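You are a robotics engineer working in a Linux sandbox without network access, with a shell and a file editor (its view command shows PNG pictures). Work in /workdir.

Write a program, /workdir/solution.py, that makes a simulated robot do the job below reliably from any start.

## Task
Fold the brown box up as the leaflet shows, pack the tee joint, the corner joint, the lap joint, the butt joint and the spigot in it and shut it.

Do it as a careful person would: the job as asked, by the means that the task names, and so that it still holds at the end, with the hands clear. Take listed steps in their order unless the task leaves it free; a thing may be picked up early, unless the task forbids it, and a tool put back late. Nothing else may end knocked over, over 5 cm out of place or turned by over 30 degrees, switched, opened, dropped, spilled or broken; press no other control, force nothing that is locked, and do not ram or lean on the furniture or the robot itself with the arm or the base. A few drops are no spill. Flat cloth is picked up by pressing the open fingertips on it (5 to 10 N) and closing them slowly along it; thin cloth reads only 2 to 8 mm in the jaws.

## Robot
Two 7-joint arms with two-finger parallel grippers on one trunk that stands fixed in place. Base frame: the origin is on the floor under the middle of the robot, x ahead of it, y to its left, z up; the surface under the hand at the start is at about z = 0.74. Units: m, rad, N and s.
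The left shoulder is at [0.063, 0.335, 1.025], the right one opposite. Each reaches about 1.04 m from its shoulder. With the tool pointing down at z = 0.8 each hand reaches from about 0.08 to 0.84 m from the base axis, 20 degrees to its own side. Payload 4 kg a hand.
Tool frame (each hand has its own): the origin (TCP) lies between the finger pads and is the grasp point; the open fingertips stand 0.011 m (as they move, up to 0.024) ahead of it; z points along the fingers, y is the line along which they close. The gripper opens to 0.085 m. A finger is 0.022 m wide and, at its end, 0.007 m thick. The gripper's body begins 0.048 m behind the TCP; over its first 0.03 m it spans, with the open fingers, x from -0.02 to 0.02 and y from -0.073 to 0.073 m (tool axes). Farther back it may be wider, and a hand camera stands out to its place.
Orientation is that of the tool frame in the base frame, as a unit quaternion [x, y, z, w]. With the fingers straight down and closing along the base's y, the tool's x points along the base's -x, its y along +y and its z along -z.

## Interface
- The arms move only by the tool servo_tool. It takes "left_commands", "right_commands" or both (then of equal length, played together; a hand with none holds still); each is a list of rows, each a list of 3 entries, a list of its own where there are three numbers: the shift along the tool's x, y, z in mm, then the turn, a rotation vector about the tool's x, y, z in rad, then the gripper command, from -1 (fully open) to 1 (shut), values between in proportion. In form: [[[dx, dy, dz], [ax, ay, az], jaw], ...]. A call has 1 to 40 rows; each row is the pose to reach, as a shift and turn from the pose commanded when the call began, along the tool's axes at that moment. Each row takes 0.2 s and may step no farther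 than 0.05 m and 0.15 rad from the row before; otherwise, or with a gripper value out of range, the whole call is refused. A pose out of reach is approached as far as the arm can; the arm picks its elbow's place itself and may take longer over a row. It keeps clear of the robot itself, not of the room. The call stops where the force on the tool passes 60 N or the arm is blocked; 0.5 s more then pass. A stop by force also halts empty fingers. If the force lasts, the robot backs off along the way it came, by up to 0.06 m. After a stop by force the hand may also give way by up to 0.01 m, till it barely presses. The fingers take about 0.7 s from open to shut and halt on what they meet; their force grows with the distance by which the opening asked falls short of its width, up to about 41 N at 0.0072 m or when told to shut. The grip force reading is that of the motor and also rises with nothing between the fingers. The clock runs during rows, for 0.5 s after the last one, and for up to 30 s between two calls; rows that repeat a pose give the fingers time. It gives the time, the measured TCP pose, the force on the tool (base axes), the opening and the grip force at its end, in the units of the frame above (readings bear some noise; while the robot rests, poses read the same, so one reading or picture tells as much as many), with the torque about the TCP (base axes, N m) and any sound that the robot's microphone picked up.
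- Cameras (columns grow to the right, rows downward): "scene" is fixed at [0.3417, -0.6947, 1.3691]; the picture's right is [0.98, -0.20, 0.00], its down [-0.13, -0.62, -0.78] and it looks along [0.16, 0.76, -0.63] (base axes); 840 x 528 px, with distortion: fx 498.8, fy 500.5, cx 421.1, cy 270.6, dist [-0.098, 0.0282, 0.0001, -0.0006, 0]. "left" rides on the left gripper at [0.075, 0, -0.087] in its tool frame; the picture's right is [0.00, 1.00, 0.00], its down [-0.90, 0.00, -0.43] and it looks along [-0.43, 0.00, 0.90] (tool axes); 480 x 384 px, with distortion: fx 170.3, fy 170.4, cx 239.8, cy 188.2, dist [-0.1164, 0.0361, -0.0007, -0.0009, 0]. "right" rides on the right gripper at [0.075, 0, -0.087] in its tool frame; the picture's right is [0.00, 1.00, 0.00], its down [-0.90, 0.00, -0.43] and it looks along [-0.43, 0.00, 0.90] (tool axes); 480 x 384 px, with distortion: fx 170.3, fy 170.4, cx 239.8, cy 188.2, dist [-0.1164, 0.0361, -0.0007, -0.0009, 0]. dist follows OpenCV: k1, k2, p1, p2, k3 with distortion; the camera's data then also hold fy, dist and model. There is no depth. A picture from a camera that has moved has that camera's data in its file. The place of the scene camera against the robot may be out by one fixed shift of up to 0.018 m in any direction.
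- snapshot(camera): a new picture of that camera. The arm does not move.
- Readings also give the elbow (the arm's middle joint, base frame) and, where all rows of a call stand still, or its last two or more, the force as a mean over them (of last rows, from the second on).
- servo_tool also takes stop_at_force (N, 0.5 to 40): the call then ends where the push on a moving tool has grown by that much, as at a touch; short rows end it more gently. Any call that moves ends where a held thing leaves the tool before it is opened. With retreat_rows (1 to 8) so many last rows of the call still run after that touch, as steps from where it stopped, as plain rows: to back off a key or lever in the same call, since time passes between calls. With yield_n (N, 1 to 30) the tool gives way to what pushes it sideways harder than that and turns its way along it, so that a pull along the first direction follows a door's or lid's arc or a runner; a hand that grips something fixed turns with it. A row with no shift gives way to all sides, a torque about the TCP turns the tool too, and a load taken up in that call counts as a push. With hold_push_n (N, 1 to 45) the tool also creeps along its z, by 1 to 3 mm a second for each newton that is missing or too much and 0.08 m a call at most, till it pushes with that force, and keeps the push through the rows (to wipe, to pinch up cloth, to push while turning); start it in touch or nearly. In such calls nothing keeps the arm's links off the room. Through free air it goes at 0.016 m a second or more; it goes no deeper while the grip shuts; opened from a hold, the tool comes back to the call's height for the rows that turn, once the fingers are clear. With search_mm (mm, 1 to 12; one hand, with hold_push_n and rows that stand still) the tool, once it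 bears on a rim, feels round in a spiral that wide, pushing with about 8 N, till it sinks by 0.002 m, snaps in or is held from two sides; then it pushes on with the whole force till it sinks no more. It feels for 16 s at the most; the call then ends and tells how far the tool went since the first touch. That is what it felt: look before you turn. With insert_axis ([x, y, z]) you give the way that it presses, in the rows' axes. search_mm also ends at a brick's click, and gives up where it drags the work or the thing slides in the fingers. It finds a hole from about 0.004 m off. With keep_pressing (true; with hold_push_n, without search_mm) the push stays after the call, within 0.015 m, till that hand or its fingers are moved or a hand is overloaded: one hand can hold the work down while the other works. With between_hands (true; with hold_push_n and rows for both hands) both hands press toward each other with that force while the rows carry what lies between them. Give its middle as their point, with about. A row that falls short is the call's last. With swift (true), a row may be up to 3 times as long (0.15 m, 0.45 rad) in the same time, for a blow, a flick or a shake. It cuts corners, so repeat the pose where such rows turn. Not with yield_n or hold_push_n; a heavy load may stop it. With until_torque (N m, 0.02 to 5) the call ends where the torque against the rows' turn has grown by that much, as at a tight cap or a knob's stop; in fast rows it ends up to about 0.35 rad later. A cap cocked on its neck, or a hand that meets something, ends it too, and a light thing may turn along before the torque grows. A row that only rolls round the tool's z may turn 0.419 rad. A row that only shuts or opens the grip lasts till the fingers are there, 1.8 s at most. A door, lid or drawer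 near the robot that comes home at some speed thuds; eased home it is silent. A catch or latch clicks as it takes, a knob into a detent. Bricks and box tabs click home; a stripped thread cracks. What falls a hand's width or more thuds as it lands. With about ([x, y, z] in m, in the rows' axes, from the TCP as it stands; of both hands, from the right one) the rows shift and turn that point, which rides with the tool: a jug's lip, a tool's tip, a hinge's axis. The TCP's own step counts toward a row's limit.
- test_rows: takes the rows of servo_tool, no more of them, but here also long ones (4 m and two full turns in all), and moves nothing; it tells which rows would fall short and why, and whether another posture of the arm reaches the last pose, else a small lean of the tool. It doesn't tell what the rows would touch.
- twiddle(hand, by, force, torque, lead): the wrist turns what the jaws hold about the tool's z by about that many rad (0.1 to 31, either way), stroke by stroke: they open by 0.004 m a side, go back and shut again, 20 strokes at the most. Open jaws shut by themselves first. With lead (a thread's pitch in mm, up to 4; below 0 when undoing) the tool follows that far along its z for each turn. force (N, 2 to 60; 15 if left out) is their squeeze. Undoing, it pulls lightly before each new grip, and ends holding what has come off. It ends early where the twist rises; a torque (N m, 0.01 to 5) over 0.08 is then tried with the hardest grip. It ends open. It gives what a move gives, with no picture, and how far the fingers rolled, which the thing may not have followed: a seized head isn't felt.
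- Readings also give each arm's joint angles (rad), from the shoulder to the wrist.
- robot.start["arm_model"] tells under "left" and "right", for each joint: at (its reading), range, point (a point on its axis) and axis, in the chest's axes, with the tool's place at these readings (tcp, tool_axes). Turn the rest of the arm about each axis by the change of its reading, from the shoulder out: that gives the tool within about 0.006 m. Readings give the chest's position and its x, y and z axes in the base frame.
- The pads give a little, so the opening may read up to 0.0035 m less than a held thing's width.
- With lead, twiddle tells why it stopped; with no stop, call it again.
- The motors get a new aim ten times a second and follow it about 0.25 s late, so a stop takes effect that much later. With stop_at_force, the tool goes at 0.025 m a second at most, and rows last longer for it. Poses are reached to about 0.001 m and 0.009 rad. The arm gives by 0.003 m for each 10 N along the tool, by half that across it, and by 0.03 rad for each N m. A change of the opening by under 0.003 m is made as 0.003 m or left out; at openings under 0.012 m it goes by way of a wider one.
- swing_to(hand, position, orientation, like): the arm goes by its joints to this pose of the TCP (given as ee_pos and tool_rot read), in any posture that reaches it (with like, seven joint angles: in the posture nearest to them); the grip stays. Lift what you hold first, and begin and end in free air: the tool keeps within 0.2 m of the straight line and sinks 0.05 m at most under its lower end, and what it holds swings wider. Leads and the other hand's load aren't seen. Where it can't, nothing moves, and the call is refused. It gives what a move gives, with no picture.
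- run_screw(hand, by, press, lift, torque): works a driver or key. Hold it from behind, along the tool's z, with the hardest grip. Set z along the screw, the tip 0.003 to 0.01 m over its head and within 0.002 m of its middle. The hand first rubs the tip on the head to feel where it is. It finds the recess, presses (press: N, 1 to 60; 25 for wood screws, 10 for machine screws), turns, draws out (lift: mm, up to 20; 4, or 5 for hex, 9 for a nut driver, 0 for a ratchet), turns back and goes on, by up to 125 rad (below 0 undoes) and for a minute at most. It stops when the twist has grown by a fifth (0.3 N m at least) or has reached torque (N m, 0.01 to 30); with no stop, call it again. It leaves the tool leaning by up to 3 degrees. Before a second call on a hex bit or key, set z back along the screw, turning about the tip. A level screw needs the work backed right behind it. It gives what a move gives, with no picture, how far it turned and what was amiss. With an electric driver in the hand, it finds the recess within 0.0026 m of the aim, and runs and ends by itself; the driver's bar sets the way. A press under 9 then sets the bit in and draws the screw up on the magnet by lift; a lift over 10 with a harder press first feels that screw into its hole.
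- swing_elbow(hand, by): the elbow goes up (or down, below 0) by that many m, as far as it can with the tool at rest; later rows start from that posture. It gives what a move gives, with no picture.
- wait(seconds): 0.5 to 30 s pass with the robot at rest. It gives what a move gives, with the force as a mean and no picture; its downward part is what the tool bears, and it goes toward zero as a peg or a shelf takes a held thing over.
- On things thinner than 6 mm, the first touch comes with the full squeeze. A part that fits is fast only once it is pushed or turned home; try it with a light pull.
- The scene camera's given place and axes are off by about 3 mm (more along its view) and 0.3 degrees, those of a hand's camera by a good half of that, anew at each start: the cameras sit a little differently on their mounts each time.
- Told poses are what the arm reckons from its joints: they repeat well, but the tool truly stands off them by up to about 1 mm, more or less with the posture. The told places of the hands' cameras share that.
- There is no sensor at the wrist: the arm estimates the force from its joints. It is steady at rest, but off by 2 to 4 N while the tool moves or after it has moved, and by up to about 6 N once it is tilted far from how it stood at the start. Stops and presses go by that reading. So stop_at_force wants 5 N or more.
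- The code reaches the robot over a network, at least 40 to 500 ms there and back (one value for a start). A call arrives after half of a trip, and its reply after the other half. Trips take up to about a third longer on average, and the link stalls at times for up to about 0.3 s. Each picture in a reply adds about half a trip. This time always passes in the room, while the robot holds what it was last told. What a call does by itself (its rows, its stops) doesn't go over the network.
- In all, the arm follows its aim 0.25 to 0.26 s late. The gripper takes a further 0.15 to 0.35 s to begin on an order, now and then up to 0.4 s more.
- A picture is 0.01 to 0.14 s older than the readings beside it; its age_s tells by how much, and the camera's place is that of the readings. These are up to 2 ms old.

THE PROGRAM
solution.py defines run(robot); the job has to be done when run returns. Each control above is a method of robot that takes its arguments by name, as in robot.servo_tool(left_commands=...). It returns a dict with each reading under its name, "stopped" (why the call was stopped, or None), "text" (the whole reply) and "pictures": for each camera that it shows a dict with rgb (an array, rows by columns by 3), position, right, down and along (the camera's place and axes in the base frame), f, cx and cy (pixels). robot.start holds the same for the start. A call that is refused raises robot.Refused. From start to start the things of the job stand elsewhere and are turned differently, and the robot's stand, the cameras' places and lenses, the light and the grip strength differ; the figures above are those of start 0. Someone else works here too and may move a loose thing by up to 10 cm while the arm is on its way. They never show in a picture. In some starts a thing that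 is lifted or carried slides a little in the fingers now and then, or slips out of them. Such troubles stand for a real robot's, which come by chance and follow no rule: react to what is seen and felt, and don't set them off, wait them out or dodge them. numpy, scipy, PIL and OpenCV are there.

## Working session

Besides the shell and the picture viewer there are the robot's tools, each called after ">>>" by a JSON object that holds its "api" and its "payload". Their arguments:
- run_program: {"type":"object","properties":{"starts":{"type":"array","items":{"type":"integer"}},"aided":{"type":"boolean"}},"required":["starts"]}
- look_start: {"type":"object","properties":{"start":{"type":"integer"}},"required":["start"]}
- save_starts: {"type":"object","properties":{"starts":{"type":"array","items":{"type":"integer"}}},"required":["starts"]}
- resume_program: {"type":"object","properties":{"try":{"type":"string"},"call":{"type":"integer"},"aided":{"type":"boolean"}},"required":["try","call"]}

Start 0 reads:
time_s: 0.0
left_ee_pos: [0.5452, 0.3592, 1.0197]
left_tool_rot: [0.0, 1.0, 0.0, 0.0]
left_contact_force: [0.0, 0.0, 0.0]
left_ft_torque: [0.0, 0.0, 0.0]
left_gripper_width: 0.0852
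left_grasp_force: 0.0
left_joint angles: [0.494, 0.555, 0.949, 1.393, -0.449, 1.419, -2.691]
left_elbow: [0.263, 0.2299, 1.38]
right_ee_pos: [0.5268, -0.1327, 0.9771]
right_tool_rot: [0.001, 1.0, 0.0, -0.001]
right_contact_force: [0.0, 0.0, 0.0]
right_ft_torque: [0.0, 0.0, 0.0]
right_gripper_width: 0.0852
right_grasp_force: 0.2
right_joint angles: [0.045, 0.602, -0.613, 1.365, 0.346, 1.283, 2.466]
right_elbow: [0.2951, -0.3259, 1.3739]
chest position: [-0.0, 0.0002, 1.0248]
chest axes: [[1.0, 0.0, 0.0], [0.0, 1.0, 0.0], [0.0, 0.0, 1.0]]
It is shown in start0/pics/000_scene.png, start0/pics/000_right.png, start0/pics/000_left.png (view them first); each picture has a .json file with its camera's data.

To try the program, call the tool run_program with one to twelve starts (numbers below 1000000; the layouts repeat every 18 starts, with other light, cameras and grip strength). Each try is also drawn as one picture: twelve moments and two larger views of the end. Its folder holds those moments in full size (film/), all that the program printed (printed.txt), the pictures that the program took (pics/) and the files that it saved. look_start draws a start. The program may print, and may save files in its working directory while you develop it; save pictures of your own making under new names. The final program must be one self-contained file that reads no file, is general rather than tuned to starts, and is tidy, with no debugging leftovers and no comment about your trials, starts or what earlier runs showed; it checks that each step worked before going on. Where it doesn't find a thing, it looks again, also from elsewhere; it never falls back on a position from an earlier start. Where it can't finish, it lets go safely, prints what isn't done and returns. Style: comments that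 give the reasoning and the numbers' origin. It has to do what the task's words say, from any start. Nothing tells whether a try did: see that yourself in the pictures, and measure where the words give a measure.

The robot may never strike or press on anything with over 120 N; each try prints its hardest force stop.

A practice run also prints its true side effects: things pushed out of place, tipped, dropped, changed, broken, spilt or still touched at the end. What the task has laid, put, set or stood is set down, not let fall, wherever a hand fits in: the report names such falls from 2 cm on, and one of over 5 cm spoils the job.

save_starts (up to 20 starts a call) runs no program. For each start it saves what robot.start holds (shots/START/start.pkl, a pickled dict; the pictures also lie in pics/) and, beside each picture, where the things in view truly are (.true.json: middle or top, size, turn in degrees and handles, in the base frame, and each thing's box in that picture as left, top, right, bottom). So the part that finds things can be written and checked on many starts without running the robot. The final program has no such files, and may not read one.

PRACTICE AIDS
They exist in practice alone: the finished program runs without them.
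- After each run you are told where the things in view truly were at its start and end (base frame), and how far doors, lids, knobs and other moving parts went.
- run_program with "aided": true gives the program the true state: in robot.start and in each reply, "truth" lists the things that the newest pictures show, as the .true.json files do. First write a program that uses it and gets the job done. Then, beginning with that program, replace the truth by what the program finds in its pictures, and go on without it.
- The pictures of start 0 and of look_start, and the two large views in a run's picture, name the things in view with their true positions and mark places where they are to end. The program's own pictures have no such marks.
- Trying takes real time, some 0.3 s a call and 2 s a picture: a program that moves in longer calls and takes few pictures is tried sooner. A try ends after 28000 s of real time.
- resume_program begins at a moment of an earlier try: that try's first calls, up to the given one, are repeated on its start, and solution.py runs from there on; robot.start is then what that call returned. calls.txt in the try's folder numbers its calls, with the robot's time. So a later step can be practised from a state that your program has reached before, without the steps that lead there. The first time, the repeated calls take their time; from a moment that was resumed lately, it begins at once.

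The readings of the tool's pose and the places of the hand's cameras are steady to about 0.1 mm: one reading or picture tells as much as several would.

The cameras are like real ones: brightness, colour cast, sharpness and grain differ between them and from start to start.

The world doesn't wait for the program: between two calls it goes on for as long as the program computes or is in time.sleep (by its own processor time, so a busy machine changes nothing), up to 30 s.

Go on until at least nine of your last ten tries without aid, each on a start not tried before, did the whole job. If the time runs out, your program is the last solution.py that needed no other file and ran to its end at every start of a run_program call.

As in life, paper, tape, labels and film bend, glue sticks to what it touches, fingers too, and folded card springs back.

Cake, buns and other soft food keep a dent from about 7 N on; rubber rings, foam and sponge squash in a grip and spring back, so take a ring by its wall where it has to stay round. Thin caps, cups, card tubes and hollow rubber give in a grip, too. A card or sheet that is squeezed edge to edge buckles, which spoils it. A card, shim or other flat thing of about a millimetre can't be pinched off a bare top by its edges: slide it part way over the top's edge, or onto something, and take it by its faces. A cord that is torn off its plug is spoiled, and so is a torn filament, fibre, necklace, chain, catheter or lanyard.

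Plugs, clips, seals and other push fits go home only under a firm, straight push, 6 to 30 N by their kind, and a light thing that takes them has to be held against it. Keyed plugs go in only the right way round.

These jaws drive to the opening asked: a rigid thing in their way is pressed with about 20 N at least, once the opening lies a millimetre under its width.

```bash
cd /workdir; ls -laR . | head -100; nproc; free -g; python3 -c "import numpy, scipy, cv2, PIL; print(numpy.__version__, scipy.__version__, cv2.__version__, PIL.__version__)"; pip list 2>/dev/null
```

```text
.:
total 16
drwxr-xr-x  4 agent agent 4096 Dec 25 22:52 .
drwxr-xr-x 22 root  root  4096 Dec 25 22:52 ..
drwxr-xr-x  2 agent agent 4096 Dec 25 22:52 pics
drwxr-xr-x  3 agent agent 4096 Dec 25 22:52 start0

./pics:
total 8
drwxr-xr-x 2 agent agent 4096 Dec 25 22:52 .
drwxr-xr-x 4 agent agent 4096 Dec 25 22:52 ..

./start0:
total 12
drwxr-xr-x 3 agent agent 4096 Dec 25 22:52 .
drwxr-xr-x 4 agent agent 4096 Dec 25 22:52 ..
drwxr-xr-x 2 agent agent 4096 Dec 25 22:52 pics

./start0/pics:
total 1144
drwxr-xr-x 2 agent agent   4096 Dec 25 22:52 .
drwxr-xr-x 3 agent agent   4096 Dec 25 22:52 ..
-rw-r--r-- 1 agent agent    277 Jan  1  1970 000_left.json
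-rw-r--r-- 1 agent agent 308187 Jan  1  1970 000_left.png
-rw-r--r-- 1 agent agent    278 Jan  1  1970 000_right.json
-rw-r--r-- 1 agent agent 271304 Jan  1  1970 000_right.png
-rw-r--r-- 1 agent agent    275 Jan  1  1970 000_scene.json
-rw-r--r-- 1 agent agent 562429 Jan  1  1970 000_scene.png
2
               total        used        free      shared  buff/cache   available
Mem:               3           0           3           0           0           3
Swap:              0           0           0
2.3.5 1.16.1 4.12.0 12.3.0
```

View /workdir/start0/pics/000_scene.png

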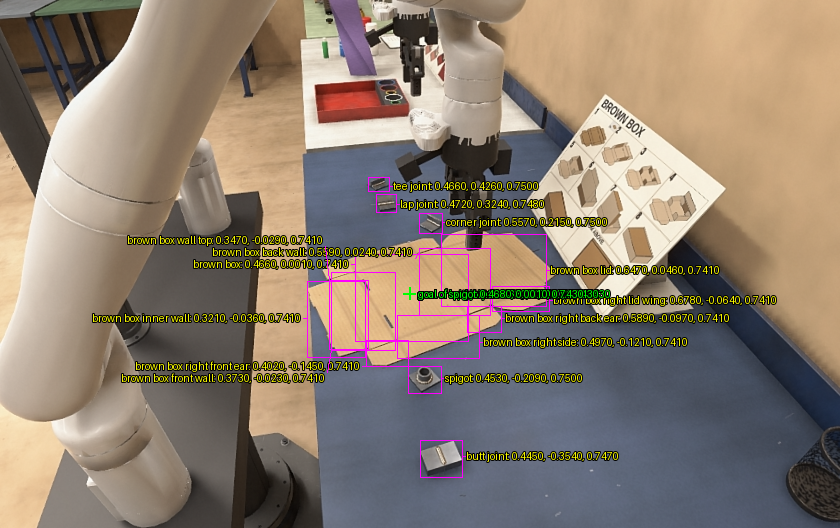

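View /workdir/start0/pics/000_right.png

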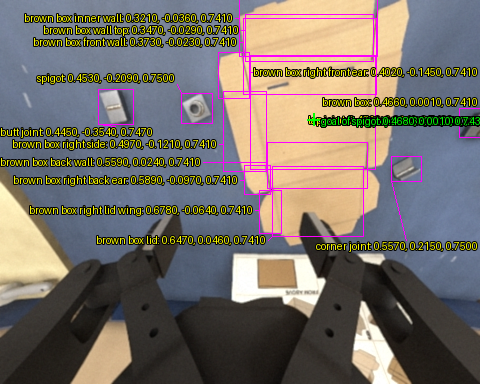

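View /workdir/start0/pics/000_left.png

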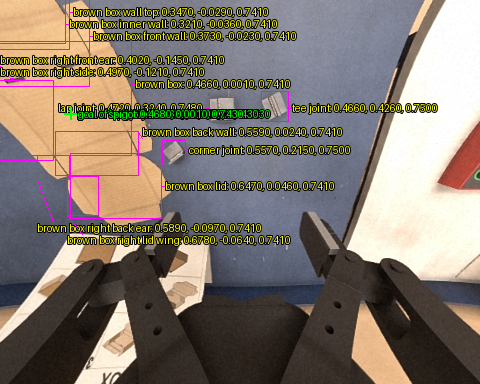

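>>> {"api": "save_starts", "payload": {"starts": [0,1,2,3,4,5,6,7,8,9,10,11,12,13,14,15,16,17]}}

```text
shots/0: start.pkl, pics/000_scene.true.json, pics/000_right.true.json, pics/000_left.true.json
shots/1: start.pkl, pics/000_scene.true.json, pics/000_right.true.json, pics/000_left.true.json
shots/2: start.pkl, pics/000_scene.true.json, pics/000_right.true.json, pics/000_left.true.json
shots/3: start.pkl, pics/000_scene.true.json, pics/000_right.true.json, pics/000_left.true.json
shots/4: start.pkl, pics/000_scene.true.json, pics/000_right.true.json, pics/000_left.true.json
shots/5: start.pkl, pics/000_scene.true.json, pics/000_right.true.json, pics/000_left.true.json
shots/6: start.pkl, pics/000_scene.true.json, pics/000_right.true.json, pics/000_left.true.json
shots/7: start.pkl, pics/000_scene.true.json, pics/000_right.true.json, pics/000_left.true.json
shots/8: start.pkl, pics/000_scene.true.json, pics/000_right.true.json, pics/000_left.true.json
shots/9: start.pkl, pics/000_scene.true.json, pics/000_right.true.json, pics/000_left.true.json
shots/10: start.pkl, pics/000_scene.true.json, pics/000_right.true.json, pics/000_left.true.json
shots/11: start.pkl, pics/000_scene.true.json, pics/000_right.true.json, pics/000_left.true.json
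shots/12: start.pkl, pics/000_scene.true.json, pics/000_right.true.json, pics/000_left.true.json
shots/13: start.pkl, pics/000_scene.true.json, pics/000_right.true.json, pics/000_left.true.json
shots/14: start.pkl, pics/000_scene.true.json, pics/000_right.true.json, pics/000_left.true.json
shots/15: start.pkl, pics/000_scene.true.json, pics/000_right.true.json, pics/000_left.true.json
shots/16: start.pkl, pics/000_scene.true.json, pics/000_right.true.json, pics/000_left.true.json
shots/17: start.pkl, pics/000_scene.true.json, pics/000_right.true.json, pics/000_left.true.json
```

```bash
cd /workdir; cat start0/pics/*.json; ls -R shots | head -40
```

```text
{"position": [0.4697, 0.3598, 1.1066], "right": [0.0009, 1.0, -0.0004], "down": [0.9027, -0.0007, 0.4302], "along": [0.4302, -0.0007, -0.9027], "f": 170.3, "cx": 239.8, "cy": 188.2, "fy": 170.4, "dist": [-0.1164, 0.0361, -0.0007, -0.0009, 0], "model": "radial", "age_s": 0.052}{"position": [0.4517, -0.1321, 1.0637], "right": [0.0026, 1.0, -0.0001], "down": [0.9036, -0.0024, 0.4284], "along": [0.4284, -0.0012, -0.9036], "f": 170.3, "cx": 239.8, "cy": 188.2, "fy": 170.4, "dist": [-0.1164, 0.0361, -0.0007, -0.0009, 0], "model": "radial", "age_s": 0.046}{"position": [0.3417, -0.6947, 1.3691], "right": [0.979, -0.2039, 0.0], "down": [-0.1282, -0.6155, -0.7776], "along": [0.1586, 0.7613, -0.6288], "f": 498.8, "cx": 421.1, "cy": 270.6, "fy": 500.5, "dist": [-0.098, 0.0282, 0.0001, -0.0006, 0], "model": "radial", "age_s": 0.05}shots:
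0
1
10
11
12
13
14
15
16
17
2
3
4
5
6
7
8
9

shots/0:
pics
start.pkl

shots/0/pics:
000_left.json
000_left.png
000_left.true.json
000_right.json
000_right.png
000_right.true.json
000_scene.json
000_scene.png
000_scene.true.json

shots/1:
pics
start.pkl

shots/1/pics:
```

```bash
cd /workdir; python3 -c "
import json
for c in ['scene','left','right']:
    d=json.load(open(f'shots/0/pics/000_{c}.true.json'))
    print(c)
    if isinstance(d,dict):
        for k,v in d.items(): print(k,v)
    else:
        for x in d: print(x)
import pickle
s=pickle.load(open('shots/0/start.pkl','rb'))
for k,v in s.items():
    if k!='pictures': print(k,v)
print({c:list(p.keys()) for c,p in s['pictures'].items()})
"
python3 -c "
from PIL import Image
im=Image.open('/workdir/shots/0/pics/000_scene.png'); im.crop((280,80,760,440)).resize((1440,1080),Image.LANCZOS).save('/tmp/a.png')"
```

```text
scene
time_s 0.0
things [{'name': 'brown box', 'centre': [0.466, 0.001, 0.741], 'size': [0.203, 0.143, 0.003], 'yaw': -76.0, 'tilt': 0, 'foot_top_z': [0.74, 0.743], 'box': [355, 254, 468, 341]}, {'name': 'tee joint', 'centre': [0.466, 0.426, 0.75], 'size': [0.04, 0.04, 0.02], 'yaw': 27.0, 'tilt': 0, 'foot_top_z': [0.74, 0.76], 'box': [368, 177, 389, 191]}, {'name': 'brown box inside', 'top': [0.468, 0.001, 0.743], 'size': [0.176, 0.106], 'yaw': -76.0}, {'name': 'corner joint', 'centre': [0.557, 0.215, 0.75], 'size': [0.04, 0.032, 0.02], 'yaw': -56.0, 'tilt': 0, 'foot_top_z': [0.74, 0.76], 'box': [419, 213, 442, 233]}, {'name': 'lap joint', 'centre': [0.472, 0.324, 0.748], 'size': [0.04, 0.048, 0.016], 'yaw': 4.0, 'tilt': 0, 'foot_top_z': [0.74, 0.756], 'box': [376, 194, 396, 212]}, {'name': 'butt joint', 'centre': [0.445, -0.354, 0.747], 'size': [0.032, 0.05, 0.015], 'yaw': -83.0, 'tilt': 0, 'foot_top_z':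 [0.74, 0.755], 'box': [420, 440, 462, 477]}, {'name': 'spigot', 'centre': [0.453, -0.209, 0.75], 'size': [0.038, 0.038, 0.02], 'yaw': -157.0, 'tilt': 0, 'foot_top_z': [0.74, 0.76], 'box': [408, 366, 441, 393]}, {'name': 'brown box right side', 'centre': [0.497, -0.121, 0.741], 'moves': 'turns', 'axis': [-0.97, -0.25, 0.0], 'pivot': [0.491, -0.098, 0.741], 'now': 0.0, 'shut_open': [90.0, 0.0], 'box': [397, 315, 479, 358]}, {'name': 'brown box right back ear', 'centre': [0.589, -0.097, 0.741], 'handles': [[0.608, -0.088, 0.741]], 'moves': 'turns', 'axis': [0.25, -0.97, 0.0], 'pivot': [0.563, -0.105, 0.741], 'now': 0.0, 'shut_open': [90.0, 0.0], 'box': [467, 306, 501, 332]}, {'name': 'brown box right front ear', 'centre': [0.402, -0.145, 0.741], 'handles': [[0.379, -0.146, 0.741]], 'moves': 'turns', 'axis': [-0.25, 0.97, 0.0], 'pivot': [0.431, -0.138, 0.741], 'now': -0.0, 'shut_open': [90.0, 0.0], 'box': [366, 340, 408, 366]}, {'name': 'brown box back wall', 'centre': [0.559, 0.024, 0.741], 'moves': 'turns', 'axis': [0.25, -0.97, 0.0], 'pivot': [0.535, 0.018, 0.741], 'now': -0.0, 'shut_open': [90.0, 0.0], 'box': [419, 248, 490, 315]}, {'name': 'brown box right lid wing', 'centre': [0.678, -0.064, 0.741], 'handles': [[0.692, -0.075, 0.741]], 'moves': 'turns', 'axis': [-0.97, -0.25, 0.0], 'pivot': [0.67, -0.048, 0.741], 'now': 0.0, 'shut_open': [90.0, 0.0], 'box': [492, 286, 549, 311]}, {'name': 'brown box front wall', 'centre': [0.373, -0.023, 0.741], 'moves': 'turns', 'axis': [-0.25, 0.97, 0.0], 'pivot': [0.397, -0.017, 0.741], 'now': -0.0, 'shut_open': [90.0, 0.0], 'box': [331, 272, 395, 350]}, {'name': 'brown box wall top', 'centre': [0.347, -0.029, 0.741], 'moves': 'turns', 'axis': [-0.25, 0.97, 0.0], 'pivot': [0.35, -0.029, 0.741], 'now': -0.0, 'shut_open': [90.0, 0.0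], 'box': [329, 280, 368, 349]}, {'name': 'brown box lid', 'centre': [0.647, 0.046, 0.741], 'moves': 'turns', 'axis': [0.25, -0.97, 0.0], 'pivot': [0.582, 0.03, 0.741], 'now': -0.0, 'shut_open': [90.0, 0.0], 'box': [441, 234, 546, 306]}, {'name': 'brown box inner wall', 'centre': [0.321, -0.036, 0.741], 'handles': [[0.305, -0.04, 0.741]], 'moves': 'turns', 'axis': [-0.25, 0.97, 0.0], 'pivot': [0.343, -0.03, 0.741], 'now': -0.0, 'shut_open': [90.0, 0.0], 'box': [307, 281, 365, 357]}]
left
time_s 0.0
things [{'name': 'brown box', 'centre': [0.466, 0.001, 0.741], 'size': [0.203, 0.143, 0.003], 'yaw': -76.0, 'tilt': 0, 'foot_top_z': [0.74, 0.743], 'box': [-23, 41, 131, 155]}, {'name': 'tee joint', 'centre': [0.466, 0.426, 0.75], 'size': [0.04, 0.04, 0.02], 'yaw': 27.0, 'tilt': 0, 'foot_top_z': [0.74, 0.76], 'box': [261, 91, 288, 121]}, {'name': 'brown box inside', 'top': [0.468, 0.001, 0.743], 'size': [0.176, 0.106], 'yaw': -76.0}, {'name': 'corner joint', 'centre': [0.557, 0.215, 0.75], 'size': [0.04, 0.032, 0.02], 'yaw': -56.0, 'tilt': 0, 'foot_top_z': [0.74, 0.76], 'box': [162, 140, 185, 165]}, {'name': 'lap joint', 'centre': [0.472, 0.324, 0.748], 'size': [0.04, 0.048, 0.016], 'yaw': 4.0, 'tilt': 0, 'foot_top_z': [0.74, 0.756], 'box': [209, 97, 235, 121]}, {'name': 'butt joint', 'centre': [0.445, -0.354, 0.747], 'size': [0.032, 0.05, 0.015], 'yaw': -83.0, 'tilt': 0, 'foot_top_z': [0.74, 0.755]}, {'name': 'spigot', 'centre': [0.453, -0.209, 0.75], 'size': [0.038, 0.038, 0.02], 'yaw': -157.0, 'tilt': 0, 'foot_top_z': [0.74, 0.76]}, {'name': 'brown box right side', 'centre': [0.497, -0.121, 0.741], 'moves': 'turns', 'axis': [-0.97, -0.25, 0.0], 'pivot': [0.491, -0.098, 0.741], 'now': 0.0, 'shut_open': [90.0, 0.0], 'box': [-29, 80, 53, 160]}, {'name': 'brown box right back ear',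 'centre': [0.589, -0.097, 0.741], 'handles': [[0.608, -0.088, 0.741]], 'moves': 'turns', 'axis': [0.25, -0.97, 0.0], 'pivot': [0.563, -0.105, 0.741], 'now': 0.0, 'shut_open': [90.0, 0.0], 'box': [37, 155, 69, 179]}, {'name': 'brown box right front ear', 'centre': [0.402, -0.145, 0.741], 'handles': [[0.379, -0.146, 0.741]], 'moves': 'turns', 'axis': [-0.25, 0.97, 0.0], 'pivot': [0.431, -0.138, 0.741], 'now': -0.0, 'shut_open': [90.0, 0.0], 'box': [-31, 66, -12, 87]}, {'name': 'brown box back wall', 'centre': [0.559, 0.024, 0.741], 'moves': 'turns', 'axis': [0.25, -0.97, 0.0], 'pivot': [0.535, 0.018, 0.741], 'now': -0.0, 'shut_open': [90.0, 0.0], 'box': [55, 131, 138, 175]}, {'name': 'brown box right lid wing', 'centre': [0.678, -0.064, 0.741], 'handles': [[0.692, -0.075, 0.741]], 'moves': 'turns', 'axis': [-0.97, -0.25, 0.0], 'pivot': [0.67, -0.048, 0.741], 'now': 0.0, 'shut_open': [90.0, 0.0], 'box': [67, 176, 98, 215]}, {'name': 'brown box front wall', 'centre': [0.373, -0.023, 0.741], 'moves': 'turns', 'axis': [-0.25, 0.97, 0.0], 'pivot': [0.397, -0.017, 0.741], 'now': -0.0, 'shut_open': [90.0, 0.0], 'box': [-56, -14, 89, 86]}, {'name': 'brown box wall top', 'centre': [0.347, -0.029, 0.741], 'moves': 'turns', 'axis': [-0.25, 0.97, 0.0], 'pivot': [0.35, -0.029, 0.741], 'now': -0.0, 'shut_open': [90.0, 0.0], 'box': [-58, -20, 69, 49]}, {'name': 'brown box lid', 'centre': [0.647, 0.046, 0.741], 'moves': 'turns', 'axis': [0.25, -0.97, 0.0], 'pivot': [0.582, 0.03, 0.741], 'now': -0.0, 'shut_open': [90.0, 0.0], 'box': [70, 153, 161, 218]}, {'name': 'brown box inner wall', 'centre': [0.321, -0.036, 0.741], 'handles': [[0.305, -0.04, 0.741]], 'moves': 'turns', 'axis': [-0.25, 0.97, 0.0], 'pivot': [0.343, -0.03, 0.741], 'now': -0.0, 'shut_open': [90.0, 0.0], 'box': [-78, -66,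 65, 43]}]
right
time_s 0.0
things [{'name': 'brown box', 'centre': [0.466, 0.001, 0.741], 'size': [0.203, 0.143, 0.003], 'yaw': -76.0, 'tilt': 0, 'foot_top_z': [0.74, 0.743], 'box': [250, 55, 375, 169]}, {'name': 'tee joint', 'centre': [0.466, 0.426, 0.75], 'size': [0.04, 0.04, 0.02], 'yaw': 27.0, 'tilt': 0, 'foot_top_z': [0.74, 0.76]}, {'name': 'brown box inside', 'top': [0.468, 0.001, 0.743], 'size': [0.176, 0.106], 'yaw': -76.0}, {'name': 'corner joint', 'centre': [0.557, 0.215, 0.75], 'size': [0.04, 0.032, 0.02], 'yaw': -56.0, 'tilt': 0, 'foot_top_z': [0.74, 0.76], 'box': [391, 156, 421, 181]}, {'name': 'lap joint', 'centre': [0.472, 0.324, 0.748], 'size': [0.04, 0.048, 0.016], 'yaw': 4.0, 'tilt': 0, 'foot_top_z': [0.74, 0.756], 'box': [459, 108, 501, 137]}, {'name': 'butt joint', 'centre': [0.445, -0.354, 0.747], 'size': [0.032, 0.05, 0.015], 'yaw': -83.0, 'tilt': 0, 'foot_top_z': [0.74, 0.755], 'box': [98, 89, 133, 124]}, {'name': 'spigot', 'centre': [0.453, -0.209, 0.75], 'size': [0.038, 0.038, 0.02], 'yaw': -157.0, 'tilt': 0, 'foot_top_z': [0.74, 0.76], 'box': [181, 93, 212, 123]}, {'name': 'brown box right side', 'centre': [0.497, -0.121, 0.741], 'moves': 'turns', 'axis': [-0.97, -0.25, 0.0], 'pivot': [0.491, -0.098, 0.741], 'now': 0.0, 'shut_open': [90.0, 0.0], 'box': [223, 91, 266, 171]}, {'name': 'brown box right back ear', 'centre': [0.589, -0.097, 0.741], 'handles': [[0.608, -0.088, 0.741]], 'moves': 'turns', 'axis': [0.25, -0.97, 0.0], 'pivot': [0.563, -0.105, 0.741], 'now': 0.0, 'shut_open': [90.0, 0.0], 'box': [244, 165, 270, 194]}, {'name': 'brown box right front ear', 'centre': [0.402, -0.145, 0.741], 'handles': [[0.379, -0.146, 0.741]], 'moves': 'turns', 'axis': [-0.25, 0.97, 0.0], 'pivot': [0.431, -0.138, 0.741], 'now': -0.0, 'shut_open': [90.0, 0.0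], 'box': [218, 52, 249, 98]}, {'name': 'brown box back wall', 'centre': [0.559, 0.024, 0.741], 'moves': 'turns', 'axis': [0.25, -0.97, 0.0], 'pivot': [0.535, 0.018, 0.741], 'now': -0.0, 'shut_open': [90.0, 0.0], 'box': [267, 142, 367, 188]}, {'name': 'brown box right lid wing', 'centre': [0.678, -0.064, 0.741], 'handles': [[0.692, -0.075, 0.741]], 'moves': 'turns', 'axis': [-0.97, -0.25, 0.0], 'pivot': [0.67, -0.048, 0.741], 'now': 0.0, 'shut_open': [90.0, 0.0], 'box': [259, 190, 281, 233]}, {'name': 'brown box front wall', 'centre': [0.373, -0.023, 0.741], 'moves': 'turns', 'axis': [-0.25, 0.97, 0.0], 'pivot': [0.397, -0.017, 0.741], 'now': -0.0, 'shut_open': [90.0, 0.0], 'box': [243, 18, 376, 94]}, {'name': 'brown box wall top', 'centre': [0.347, -0.029, 0.741], 'moves': 'turns', 'axis': [-0.25, 0.97, 0.0], 'pivot': [0.35, -0.029, 0.741], 'now': -0.0, 'shut_open': [90.0, 0.0], 'box': [245, 14, 373, 61]}, {'name': 'brown box lid', 'centre': [0.647, 0.046, 0.741], 'moves': 'turns', 'axis': [0.25, -0.97, 0.0], 'pivot': [0.582, 0.03, 0.741], 'now': -0.0, 'shut_open': [90.0, 0.0], 'box': [272, 166, 363, 236]}, {'name': 'brown box inner wall', 'centre': [0.321, -0.036, 0.741], 'handles': [[0.305, -0.04, 0.741]], 'moves': 'turns', 'axis': [-0.25, 0.97, 0.0], 'pivot': [0.343, -0.03, 0.741], 'now': -0.0, 'shut_open': [90.0, 0.0], 'box': [239, -15, 377, 56]}]
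stopped None
text time_s: 0.0
left_ee_pos: [0.5452, 0.3592, 1.0197]
left_tool_rot: [0.0, 1.0, 0.0, 0.0]
left_contact_force: [0.0, 0.0, 0.0]
left_ft_torque: [0.0, 0.0, 0.0]
left_gripper_width: 0.0852
left_grasp_force: 0.0
left_joint angles: [0.494, 0.555, 0.949, 1.393, -0.449, 1.419, -2.691]
left_elbow: [0.263, 0.2299, 1.38]
right_ee_pos: [0.5268, -0.1327, 0.9771]
right_tool_rot: [0.001, 1.0, 0.0, -0.001]
right_contact_force: [0.0, 0.0, 0.0]
right_ft_torque: [0.0, 0.0, 0.0]
right_gripper_width: 0.0852
right_grasp_force: 0.2
right_joint angles: [0.045, 0.602, -0.613, 1.365, 0.346, 1.283, 2.466]
right_elbow: [0.2951, -0.3259, 1.3739]
chest position: [-0.0, 0.0002, 1.0248]
chest axes: [[1.0, 0.0, 0.0], [0.0, 1.0, 0.0], [0.0, 0.0, 1.0]]
time_s 0.0
left_ee_pos [0.5452, 0.3592, 1.0197]
left_tool_rot [0.0, 1.0, 0.0, 0.0]
left_contact_force [0.0, 0.0, 0.0]
left_ft_torque [0.0, 0.0, 0.0]
left_gripper_width 0.0852
left_grasp_force 0.0
left_joint angles [0.494, 0.555, 0.949, 1.393, -0.449, 1.419, -2.691]
left_elbow [0.263, 0.2299, 1.38]
right_ee_pos [0.5268, -0.1327, 0.9771]
right_tool_rot [0.001, 1.0, 0.0, -0.001]
right_contact_force [0.0, 0.0, 0.0]
right_ft_torque [0.0, 0.0, 0.0]
right_gripper_width 0.0852
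right_grasp_force 0.2
right_joint angles [0.045, 0.602, -0.613, 1.365, 0.346, 1.283, 2.466]
right_elbow [0.2951, -0.3259, 1.3739]
chest position [-0.0, 0.0002, 1.0248]
chest axes [[1.0, 0.0, 0.0], [0.0, 1.0, 0.0], [0.0, 0.0, 1.0]]
arm_model {'left': {'at': [0.4941, 0.55536, 0.95033, 1.3926, -0.4489, 1.41913, -2.69112], 'range': [[-3.05433, 3.05433], [-2.19911, 2.19911], [-3.05433, 3.05433], [0.03491, 2.53073], [-3.05433, 3.05433], [-2.04204, 2.04204], [-3.05433, 3.05433]], 'point': [[0.06, 0.33, -0.1284], [0.0626, 0.3347, 0.0], [0.1632, 0.2877, 0.1788], [0.263, 0.2298, 0.3548], [0.4507, 0.3141, 0.3205], [0.545, 0.3595, 0.3045], [0.5451, 0.3593, 0.1371]], 'axis': [[0.0, 0.0, -1.0], [0.4742, 0.8804, 0.0], [0.4642, -0.2501, 0.8497], [-0.3329, 0.8397, 0.429], [0.8901, 0.43, -0.1511], [-0.435, 0.9004, -0.0001], [0.0, -0.0001, -1.0]], 'slides': [False, False, False, False, False, False, False], 'tcp': [0.5451, 0.3593, -0.005], 'tool_axes': [[-1.0, 0.0003, 0.0], [0.0003, 1.0, -0.0001], [0.0, -0.0001, -1.0]]}, 'right': {'at': [0.04503, 0.60179, -0.61313, 1.36467, 0.3454, 1.28334, 2.4665], 'range': [[-3.05433, 3.05433], [-2.19911, 2.19911], [-3.05433, 3.05433], [0.03491, 2.53073], [-3.05433, 3.05433], [-2.04204, 2.04204], [-3.05433, 3.05433]], 'point': [[0.06, -0.33, -0.1284], [0.0602, -0.3354, 0.0], [0.1795, -0.3364, 0.1734], [0.2952, -0.326, 0.3489], [0.4482, -0.1963, 0.2917], [0.5275, -0.1329, 0.2615], [0.5272, -0.1327, 0.0941]], 'axis': [[0.0, 0.0, 1.0], [-0.045, 0.999, 0.0], [-0.5656, -0.0255, -0.8243], [-0.5106, 0.7957, 0.3257], [-0.7497, -0.5975, 0.2845], [-0.623, 0.7822, 0.0012], [0.0016, -0.0003, 1.0]], 'slides': [False, False, False, False, False, False, False], 'tcp': [0.5269, -0.1327, -0.048], 'tool_axes': [[-1.0, 0.0024, 0.0016], [0.0024, 1.0, 0.0003], [-0.0016, 0.0003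, -1.0]]}}
{'scene': ['position', 'right', 'down', 'along', 'f', 'cx', 'cy', 'fy', 'dist', 'model', 'age_s', 'rgb'], 'right': ['position', 'right', 'down', 'along', 'f', 'cx', 'cy', 'fy', 'dist', 'model', 'age_s', 'rgb'], 'left': ['position', 'right', 'down', 'along', 'f', 'cx', 'cy', 'fy', 'dist', 'model', 'age_s', 'rgb']}
```

View /tmp/a.png

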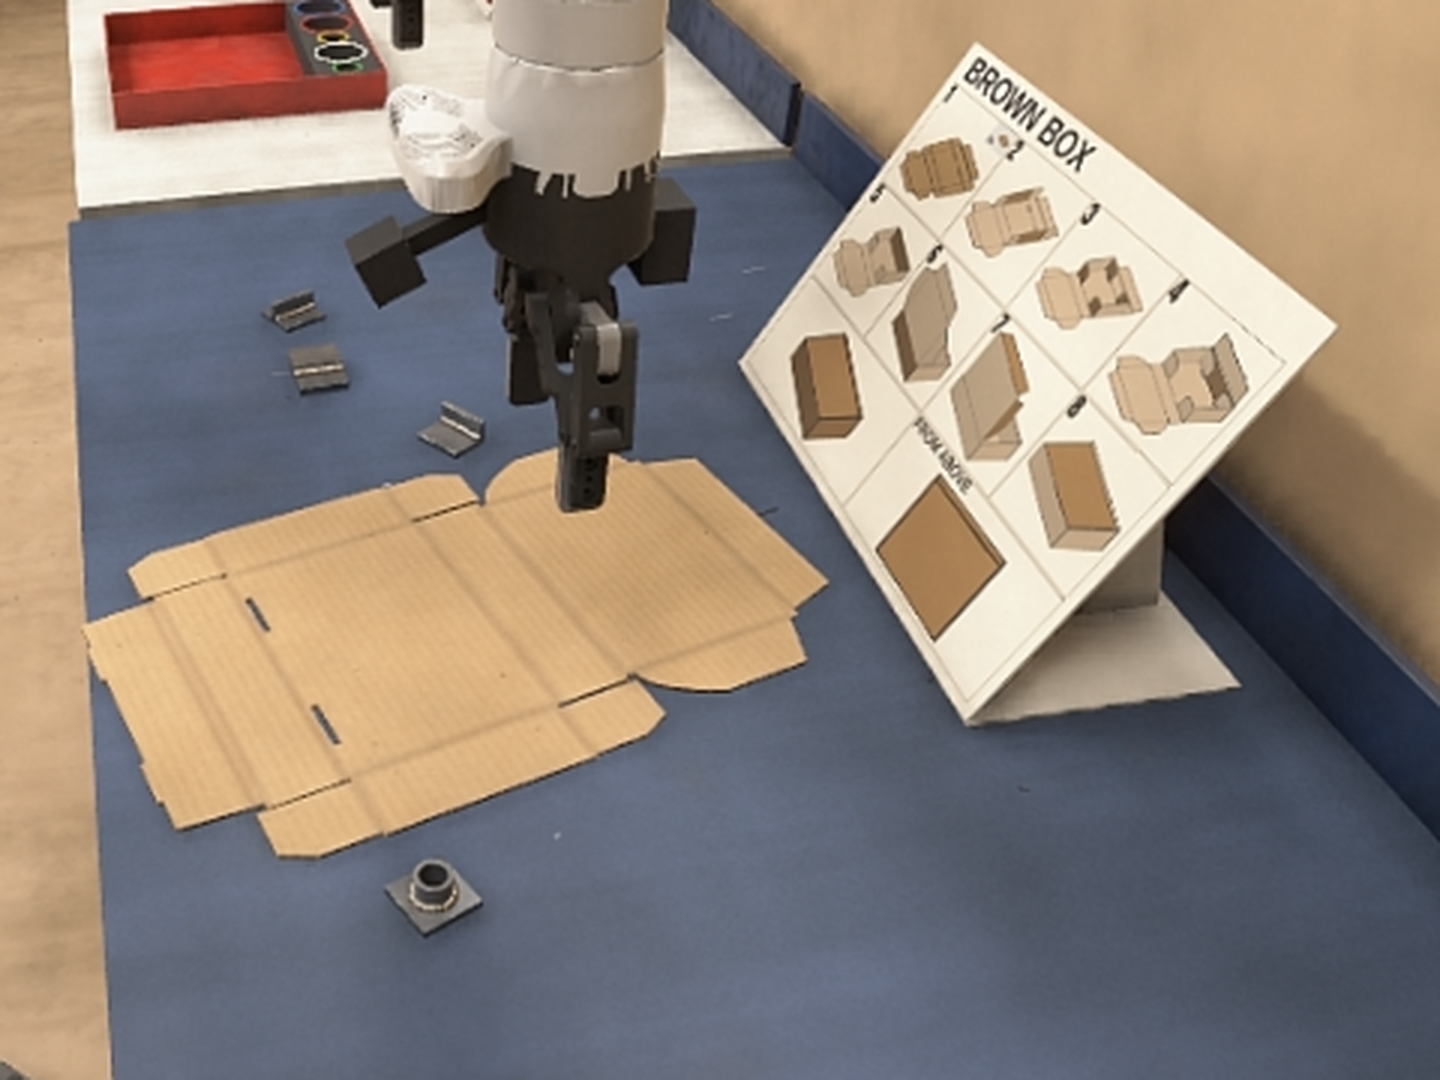

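```bash
cd /workdir; python3 -c "
from PIL import Image
for k in range(3):
    W=Image.new('RGB',(840*2,528*3))
    for i in range(6):
        W.paste(Image.open(f'shots/{k*6+i}/pics/000_scene.png'),((i%2)*840,(i//2)*528))
    W.save(f'/tmp/m{k}.png')
import json,pickle
for s in range(18):
    d=json.load(open(f'shots/{s}/pics/000_scene.true.json'))['things']
    st=pickle.load(open(f'shots/{s}/start.pkl','rb'))
    print(s, st['left_ee_pos'], st['right_ee_pos'], st['chest position'], st['pictures']['scene']['position'])
    for t in d:
        if 'moves' not in t: print('   ',t['name'],t.get('centre',t.get('top')),t['size'],t['yaw'])
    print('   ',[t['name'][10:] for t in d if 'moves' in t])
"
```

```text
0 [0.5452, 0.3592, 1.0197] [0.5268, -0.1327, 0.9771] [-0.0, 0.0002, 1.0248] [ 0.3417 -0.6947  1.3691]
    brown box [0.466, 0.001, 0.741] [0.203, 0.143, 0.003] -76.0
    tee joint [0.466, 0.426, 0.75] [0.04, 0.04, 0.02] 27.0
    brown box inside [0.468, 0.001, 0.743] [0.176, 0.106] -76.0
    corner joint [0.557, 0.215, 0.75] [0.04, 0.032, 0.02] -56.0
    lap joint [0.472, 0.324, 0.748] [0.04, 0.048, 0.016] 4.0
    butt joint [0.445, -0.354, 0.747] [0.032, 0.05, 0.015] -83.0
    spigot [0.453, -0.209, 0.75] [0.038, 0.038, 0.02] -157.0
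    ['right side', 'right back ear', 'right front ear', 'back wall', 'right lid wing', 'front wall', 'wall top', 'lid', 'inner wall']
1 [0.4835, 0.2487, 0.9959] [0.5365, -0.0815, 0.9763] [-0.0002, 0.0002, 1.0248] [0.1635 0.8014 1.8518]
    brown box [0.611, 0.029, 0.741] [0.203, 0.143, 0.003] 55.0
    tee joint [0.508, 0.435, 0.75] [0.04, 0.04, 0.02] 61.0
    brown box inside [0.61, 0.03, 0.743] [0.176, 0.106] 55.0
    corner joint [0.698, 0.216, 0.75] [0.04, 0.032, 0.02] 87.0
    lap joint [0.495, 0.316, 0.748] [0.04, 0.048, 0.016] 30.0
    butt joint [0.415, -0.203, 0.747] [0.032, 0.05, 0.015] 18.0
    spigot [0.483, -0.177, 0.75] [0.038, 0.038, 0.02] -3.0
    ['left side', 'left front ear', 'left back ear', 'right lid wing', 'lid flap', 'lid', 'front wall', 'back wall', 'right back ear']
2 [0.4693, 0.2743, 1.0782] [0.437, -0.1434, 1.0695] [0.0001, 0.0001, 1.0248] [ 0.2806 -0.6595  1.4996]
    brown box [0.386, 0.041, 0.741] [0.203, 0.143, 0.003] -94.0
    tee joint [0.656, 0.288, 0.75] [0.04, 0.04, 0.02] -60.0
    brown box inside [0.387, 0.041, 0.743] [0.176, 0.106] -94.0
    corner joint [0.447, 0.286, 0.75] [0.04, 0.032, 0.02] -15.0
    lap joint [0.371, 0.241, 0.748] [0.04, 0.048, 0.016] 162.0
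    butt joint [0.419, -0.331, 0.747] [0.032, 0.05, 0.015] -32.0
    spigot [0.338, -0.24, 0.75] [0.038, 0.038, 0.02] 102.0
    ['right back ear', 'right side', 'left back ear', 'right lid wing', 'left side', 'right front ear', 'back wall', 'left lid wing', 'left front ear']
3 [0.5016, 0.2097, 1.0135] [0.5062, -0.1975, 0.9955] [0.0001, -0.0, 1.025] [ 0.1259 -1.345   1.7957]
    brown box [0.551, -0.069, 0.741] [0.203, 0.143, 0.003] -139.0
    tee joint [0.514, 0.184, 0.75] [0.04, 0.04, 0.02] -69.0
    brown box inside [0.552, -0.07, 0.743] [0.176, 0.106] -139.0
    corner joint [0.562, 0.364, 0.75] [0.04, 0.032, 0.02] 178.0
    lap joint [0.64, 0.183, 0.748] [0.04, 0.048, 0.016] -103.0
    butt joint [0.491, -0.397, 0.747] [0.032, 0.05, 0.015] 158.0
    spigot [0.46, -0.313, 0.75] [0.038, 0.038, 0.02] 127.0
    ['right back ear', 'right side', 'right lid wing', 'back wall', 'right front ear', 'lid', 'left front ear', 'inner wall', 'front wall']
4 [0.4983, 0.2165, 1.0479] [0.5047, -0.2017, 1.0415] [0.0002, -0.0001, 1.0249] [0.4053 0.6568 1.5387]
    brown box [0.473, -0.056, 0.741] [0.203, 0.143, 0.003] -43.0
    tee joint [0.463, 0.261, 0.75] [0.04, 0.04, 0.02] -4.0
    brown box inside [0.474, -0.055, 0.743] [0.176, 0.106] -43.0
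    corner joint [0.411, 0.389, 0.75] [0.04, 0.032, 0.02] -45.0
    lap joint [0.398, 0.186, 0.748] [0.04, 0.048, 0.016] -84.0
    butt joint [0.609, -0.284, 0.747] [0.032, 0.05, 0.015] -99.0
    spigot [0.396, -0.297, 0.75] [0.038, 0.038, 0.02] 45.0
    ['right front ear', 'left lid wing', 'right side', 'front wall', 'wall top', 'inner wall', 'left back ear', 'lid', 'right back ear']
5 [0.5245, 0.1413, 0.988] [0.5391, -0.3201, 0.9717] [0.0001, 0.0, 1.0246] [ 0.3597 -0.0529  1.7787]
    brown box [0.494, -0.084, 0.741] [0.203, 0.143, 0.003] -95.0
    tee joint [0.483, 0.125, 0.75] [0.04, 0.04, 0.02] -62.0
    brown box inside [0.496, -0.084, 0.743] [0.176, 0.106] -95.0
    corner joint [0.379, 0.106, 0.75] [0.04, 0.032, 0.02] -17.0
    lap joint [0.58, 0.348, 0.748] [0.04, 0.048, 0.016] 3.0
    butt joint [0.395, -0.307, 0.747] [0.032, 0.05, 0.015] -33.0
    spigot [0.644, -0.4, 0.75] [0.038, 0.038, 0.02] -117.0
    ['right back ear', 'right side', 'left side', 'left back ear', 'right lid wing', 'left front ear', 'right front ear', 'left lid wing', 'back wall']
6 [0.5177, 0.1661, 1.0071] [0.4826, -0.2495, 1.0798] [0.0002, 0.0001, 1.0248] [ 0.3468 -0.6896  1.3686]
    brown box [0.401, -0.042, 0.741] [0.203, 0.143, 0.003] -76.0
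    tee joint [0.351, 0.233, 0.75] [0.04, 0.04, 0.02] -83.0
    brown box inside [0.403, -0.041, 0.743] [0.176, 0.106] -76.0
    corner joint [0.262, 0.182, 0.75] [0.04, 0.032, 0.02] -115.0
    lap joint [0.478, 0.251, 0.748] [0.04, 0.048, 0.016] -7.0
    butt joint [0.336, -0.331, 0.747] [0.032, 0.05, 0.015] -54.0
    spigot [0.455, -0.247, 0.75] [0.038, 0.038, 0.02] -162.0
    ['left lid wing', 'left back ear', 'left side', 'lid', 'back wall', 'lid flap', 'right side', 'right back ear', 'right front ear']
7 [0.5334, 0.2352, 0.9858] [0.4929, -0.229, 0.9834] [0.0, -0.0, 1.0246] [0.0142 0.7842 2.2522]
    brown box [0.562, -0.051, 0.741] [0.203, 0.143, 0.003] 76.0
    tee joint [0.687, 0.142, 0.75] [0.04, 0.04, 0.02] 90.0
    brown box inside [0.56, -0.051, 0.743] [0.176, 0.106] 76.0
    corner joint [0.577, 0.23, 0.75] [0.04, 0.032, 0.02] -91.0
    lap joint [0.727, 0.284, 0.748] [0.04, 0.048, 0.016] -115.0
    butt joint [0.575, -0.298, 0.747] [0.032, 0.05, 0.015] 91.0
    spigot [0.704, -0.315, 0.75] [0.038, 0.038, 0.02] -10.0
    ['left side', 'left back ear', 'left front ear', 'right back ear', 'right side', 'left lid wing', 'right lid wing', 'back wall', 'front wall']
8 [0.5508, 0.2999, 0.9813] [0.5283, -0.2471, 0.9785] [0.0, 0.0001, 1.0249] [0.1709 0.4554 1.5727]
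    brown box [0.472, -0.032, 0.741] [0.203, 0.143, 0.003] -119.0
    tee joint [0.478, 0.214, 0.75] [0.04, 0.04, 0.02] -78.0
    brown box inside [0.474, -0.033, 0.743] [0.176, 0.106] -119.0
    corner joint [0.376, 0.202, 0.75] [0.04, 0.032, 0.02] -99.0
    lap joint [0.5, 0.308, 0.748] [0.04, 0.048, 0.016] 108.0
    butt joint [0.553, -0.269, 0.747] [0.032, 0.05, 0.015] 73.0
    spigot [0.436, -0.293, 0.75] [0.038, 0.038, 0.02] -21.0
    ['right lid wing', 'right back ear', 'right side', 'lid', 'back wall', 'lid flap', 'left front ear', 'left side', 'right front ear']
9 [0.4969, 0.3822, 1.0508] [0.5321, -0.1096, 1.0263] [-0.0001, -0.0, 1.025] [ 0.2994 -0.5826  1.4241]
    brown box [0.379, 0.058, 0.741] [0.203, 0.143, 0.003] -81.0
    tee joint [0.424, 0.241, 0.75] [0.04, 0.04, 0.02] 169.0
    brown box inside [0.381, 0.058, 0.743] [0.176, 0.106] -81.0
    corner joint [0.381, 0.438, 0.75] [0.04, 0.032, 0.02] -117.0
    lap joint [0.348, 0.322, 0.748] [0.04, 0.048, 0.016] -30.0
    butt joint [0.28, -0.177, 0.747] [0.032, 0.05, 0.015] -64.0
    spigot [0.539, -0.2, 0.75] [0.038, 0.038, 0.02] -90.0
    ['right back ear', 'right lid wing', 'right side', 'back wall', 'lid', 'left lid wing', 'left back ear', 'right front ear', 'lid flap']
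10 [0.4472, 0.1061, 1.0643] [0.4931, -0.3874, 1.0391] [0.0001, 0.0, 1.0249] [ 0.0308 -1.3558  1.8377]
    brown box [0.384, -0.107, 0.741] [0.203, 0.143, 0.003] -96.0
    tee joint [0.404, 0.077, 0.75] [0.04, 0.04, 0.02] 112.0
    brown box inside [0.385, -0.107, 0.743] [0.176, 0.106] -96.0
    corner joint [0.583, 0.153, 0.75] [0.04, 0.032, 0.02] 83.0
    lap joint [0.4, 0.221, 0.748] [0.04, 0.048, 0.016] 151.0
    butt joint [0.316, -0.41, 0.747] [0.032, 0.05, 0.015] 136.0
    spigot [0.398, -0.387, 0.75] [0.038, 0.038, 0.02] 132.0
    ['right back ear', 'left side', 'right lid wing', 'left back ear', 'right side', 'left front ear', 'left lid wing', 'back wall', 'lid']
11 [0.5212, 0.1537, 1.0246] [0.472, -0.2692, 1.0603] [0.0002, 0.0002, 1.0248] [ 0.1709 -1.0522  1.5421]
    brown box [0.48, -0.043, 0.741] [0.203, 0.143, 0.003] -73.0
    tee joint [0.552, 0.148, 0.75] [0.04, 0.04, 0.02] -93.0
    brown box inside [0.482, -0.043, 0.743] [0.176, 0.106] -73.0
    corner joint [0.422, 0.145, 0.75] [0.04, 0.032, 0.02] -65.0
    lap joint [0.499, 0.223, 0.748] [0.04, 0.048, 0.016] 137.0
    butt joint [0.389, -0.312, 0.747] [0.032, 0.05, 0.015] 38.0
    spigot [0.545, -0.395, 0.75] [0.038, 0.038, 0.02] -70.0
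    ['left back ear', 'left side', 'left lid wing', 'right front ear', 'back wall', 'right side', 'lid', 'left front ear', 'right back ear']
12 [0.5384, 0.0717, 1.0464] [0.4984, -0.3802, 1.0106] [0.0, 0.0, 1.0248] [ 0.3267 -0.7896  1.3573]
    brown box [0.584, -0.164, 0.741] [0.203, 0.143, 0.003] 94.0
    tee joint [0.428, 0.05, 0.75] [0.04, 0.04, 0.02] -94.0
    brown box inside [0.582, -0.164, 0.743] [0.176, 0.106] 94.0
    corner joint [0.327, 0.104, 0.75] [0.04, 0.032, 0.02] -39.0
    lap joint [0.51, 0.18, 0.748] [0.04, 0.048, 0.016] -10.0
    butt joint [0.402, -0.387, 0.747] [0.032, 0.05, 0.015] 21.0
    spigot [0.577, -0.384, 0.75] [0.038, 0.038, 0.02] -65.0
    ['left back ear', 'left side', 'left lid wing', 'right side', 'right back ear', 'back wall', 'left front ear', 'right front ear', 'lid']
13 [0.5157, 0.4131, 1.0419] [0.3721, -0.0546, 1.0328] [0.0, 0.0002, 1.0247] [ 0.2855 -0.4104  1.5913]
    brown box [0.368, 0.04, 0.741] [0.203, 0.143, 0.003] -81.0
    tee joint [0.369, 0.4, 0.75] [0.04, 0.04, 0.02] 153.0
    brown box inside [0.37, 0.04, 0.743] [0.176, 0.106] -81.0
    corner joint [0.481, 0.282, 0.75] [0.04, 0.032, 0.02] 172.0
    lap joint [0.326, 0.286, 0.748] [0.04, 0.048, 0.016] -68.0
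    butt joint [0.228, -0.176, 0.747] [0.032, 0.05, 0.015] 149.0
    spigot [0.407, -0.243, 0.75] [0.038, 0.038, 0.02] 151.0
    ['right side', 'right front ear', 'right back ear', 'front wall', 'back wall', 'wall top', 'inner wall', 'right lid wing', 'lid']
14 [0.5555, 0.291, 0.9759] [0.5285, -0.1276, 1.0274] [0.0001, 0.0001, 1.0248] [ 0.5622 -0.7696  1.3651]
    brown box [0.578, -0.008, 0.741] [0.203, 0.143, 0.003] -173.0
    tee joint [0.452, 0.393, 0.75] [0.04, 0.04, 0.02] 24.0
    brown box inside [0.578, -0.01, 0.743] [0.176, 0.106] -173.0
    corner joint [0.422, 0.314, 0.75] [0.04, 0.032, 0.02] -174.0
    lap joint [0.671, 0.33, 0.748] [0.04, 0.048, 0.016] 171.0
    butt joint [0.648, -0.369, 0.747] [0.032, 0.05, 0.015] 52.0
    spigot [0.438, -0.251, 0.75] [0.038, 0.038, 0.02] -126.0
    ['inner wall', 'right back ear', 'back wall', 'wall top', 'right lid wing', 'lid', 'front wall', 'right side', 'left front ear']
15 [0.5046, 0.2024, 0.9924] [0.5047, -0.2011, 1.0282] [0.0001, 0.0, 1.0247] [-0.0585  0.4066  1.4467]
    brown box [0.39, -0.037, 0.741] [0.203, 0.143, 0.003] -89.0
    tee joint [0.337, 0.212, 0.75] [0.04, 0.04, 0.02] -162.0
    brown box inside [0.392, -0.037, 0.743] [0.176, 0.106] -89.0
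    corner joint [0.569, 0.167, 0.75] [0.04, 0.032, 0.02] 47.0
    lap joint [0.445, 0.245, 0.748] [0.04, 0.048, 0.016] -118.0
    butt joint [0.414, -0.319, 0.747] [0.032, 0.05, 0.015] -31.0
    spigot [0.334, -0.228, 0.75] [0.038, 0.038, 0.02] 131.0
    ['left back ear', 'left lid wing', 'right back ear', 'left side', 'right lid wing', 'right side', 'back wall', 'lid', 'left front ear']
16 [0.5041, 0.2033, 1.0433] [0.5584, -0.2849, 0.9737] [0.0, -0.0, 1.0247] [ 0.1565 -0.7905  1.374 ]
    brown box [0.579, -0.003, 0.741] [0.203, 0.143, 0.003] 173.0
    tee joint [0.548, 0.304, 0.75] [0.04, 0.04, 0.02] -78.0
    brown box inside [0.579, -0.004, 0.743] [0.176, 0.106] 173.0
    corner joint [0.282, 0.068, 0.75] [0.04, 0.032, 0.02] -150.0
    lap joint [0.403, 0.178, 0.748] [0.04, 0.048, 0.016] 69.0
    butt joint [0.583, -0.38, 0.747] [0.032, 0.05, 0.015] -137.0
    spigot [0.346, -0.392, 0.75] [0.038, 0.038, 0.02] 131.0
    leaflet [0.829, -0.206, 0.873] [0.42, 0.193, 0.265] -92.0
    ['lid flap', 'lid', 'left lid wing', 'right lid wing', 'back wall', 'left back ear', 'right front ear', 'inner wall']
17 [0.4823, 0.2509, 0.9949] [0.516, -0.1719, 1.0403] [0.0001, -0.0001, 1.0248] [ 0.3707 -0.5446  1.5023]
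    brown box [0.518, -0.052, 0.741] [0.203, 0.143, 0.003] -76.0
    tee joint [0.481, 0.307, 0.75] [0.04, 0.04, 0.02] -178.0
    brown box inside [0.52, -0.052, 0.743] [0.176, 0.106] -76.0
    corner joint [0.4, 0.209, 0.75] [0.04, 0.032, 0.02] 152.0
    lap joint [0.677, 0.231, 0.748] [0.04, 0.048, 0.016] -16.0
    butt joint [0.483, -0.32, 0.747] [0.032, 0.05, 0.015] 116.0
    spigot [0.672, -0.237, 0.75] [0.038, 0.038, 0.02] -49.0
    ['right side', 'right front ear', 'left side', 'left back ear', 'right back ear', 'front wall', 'wall top', 'left front ear', 'inner wall']
```

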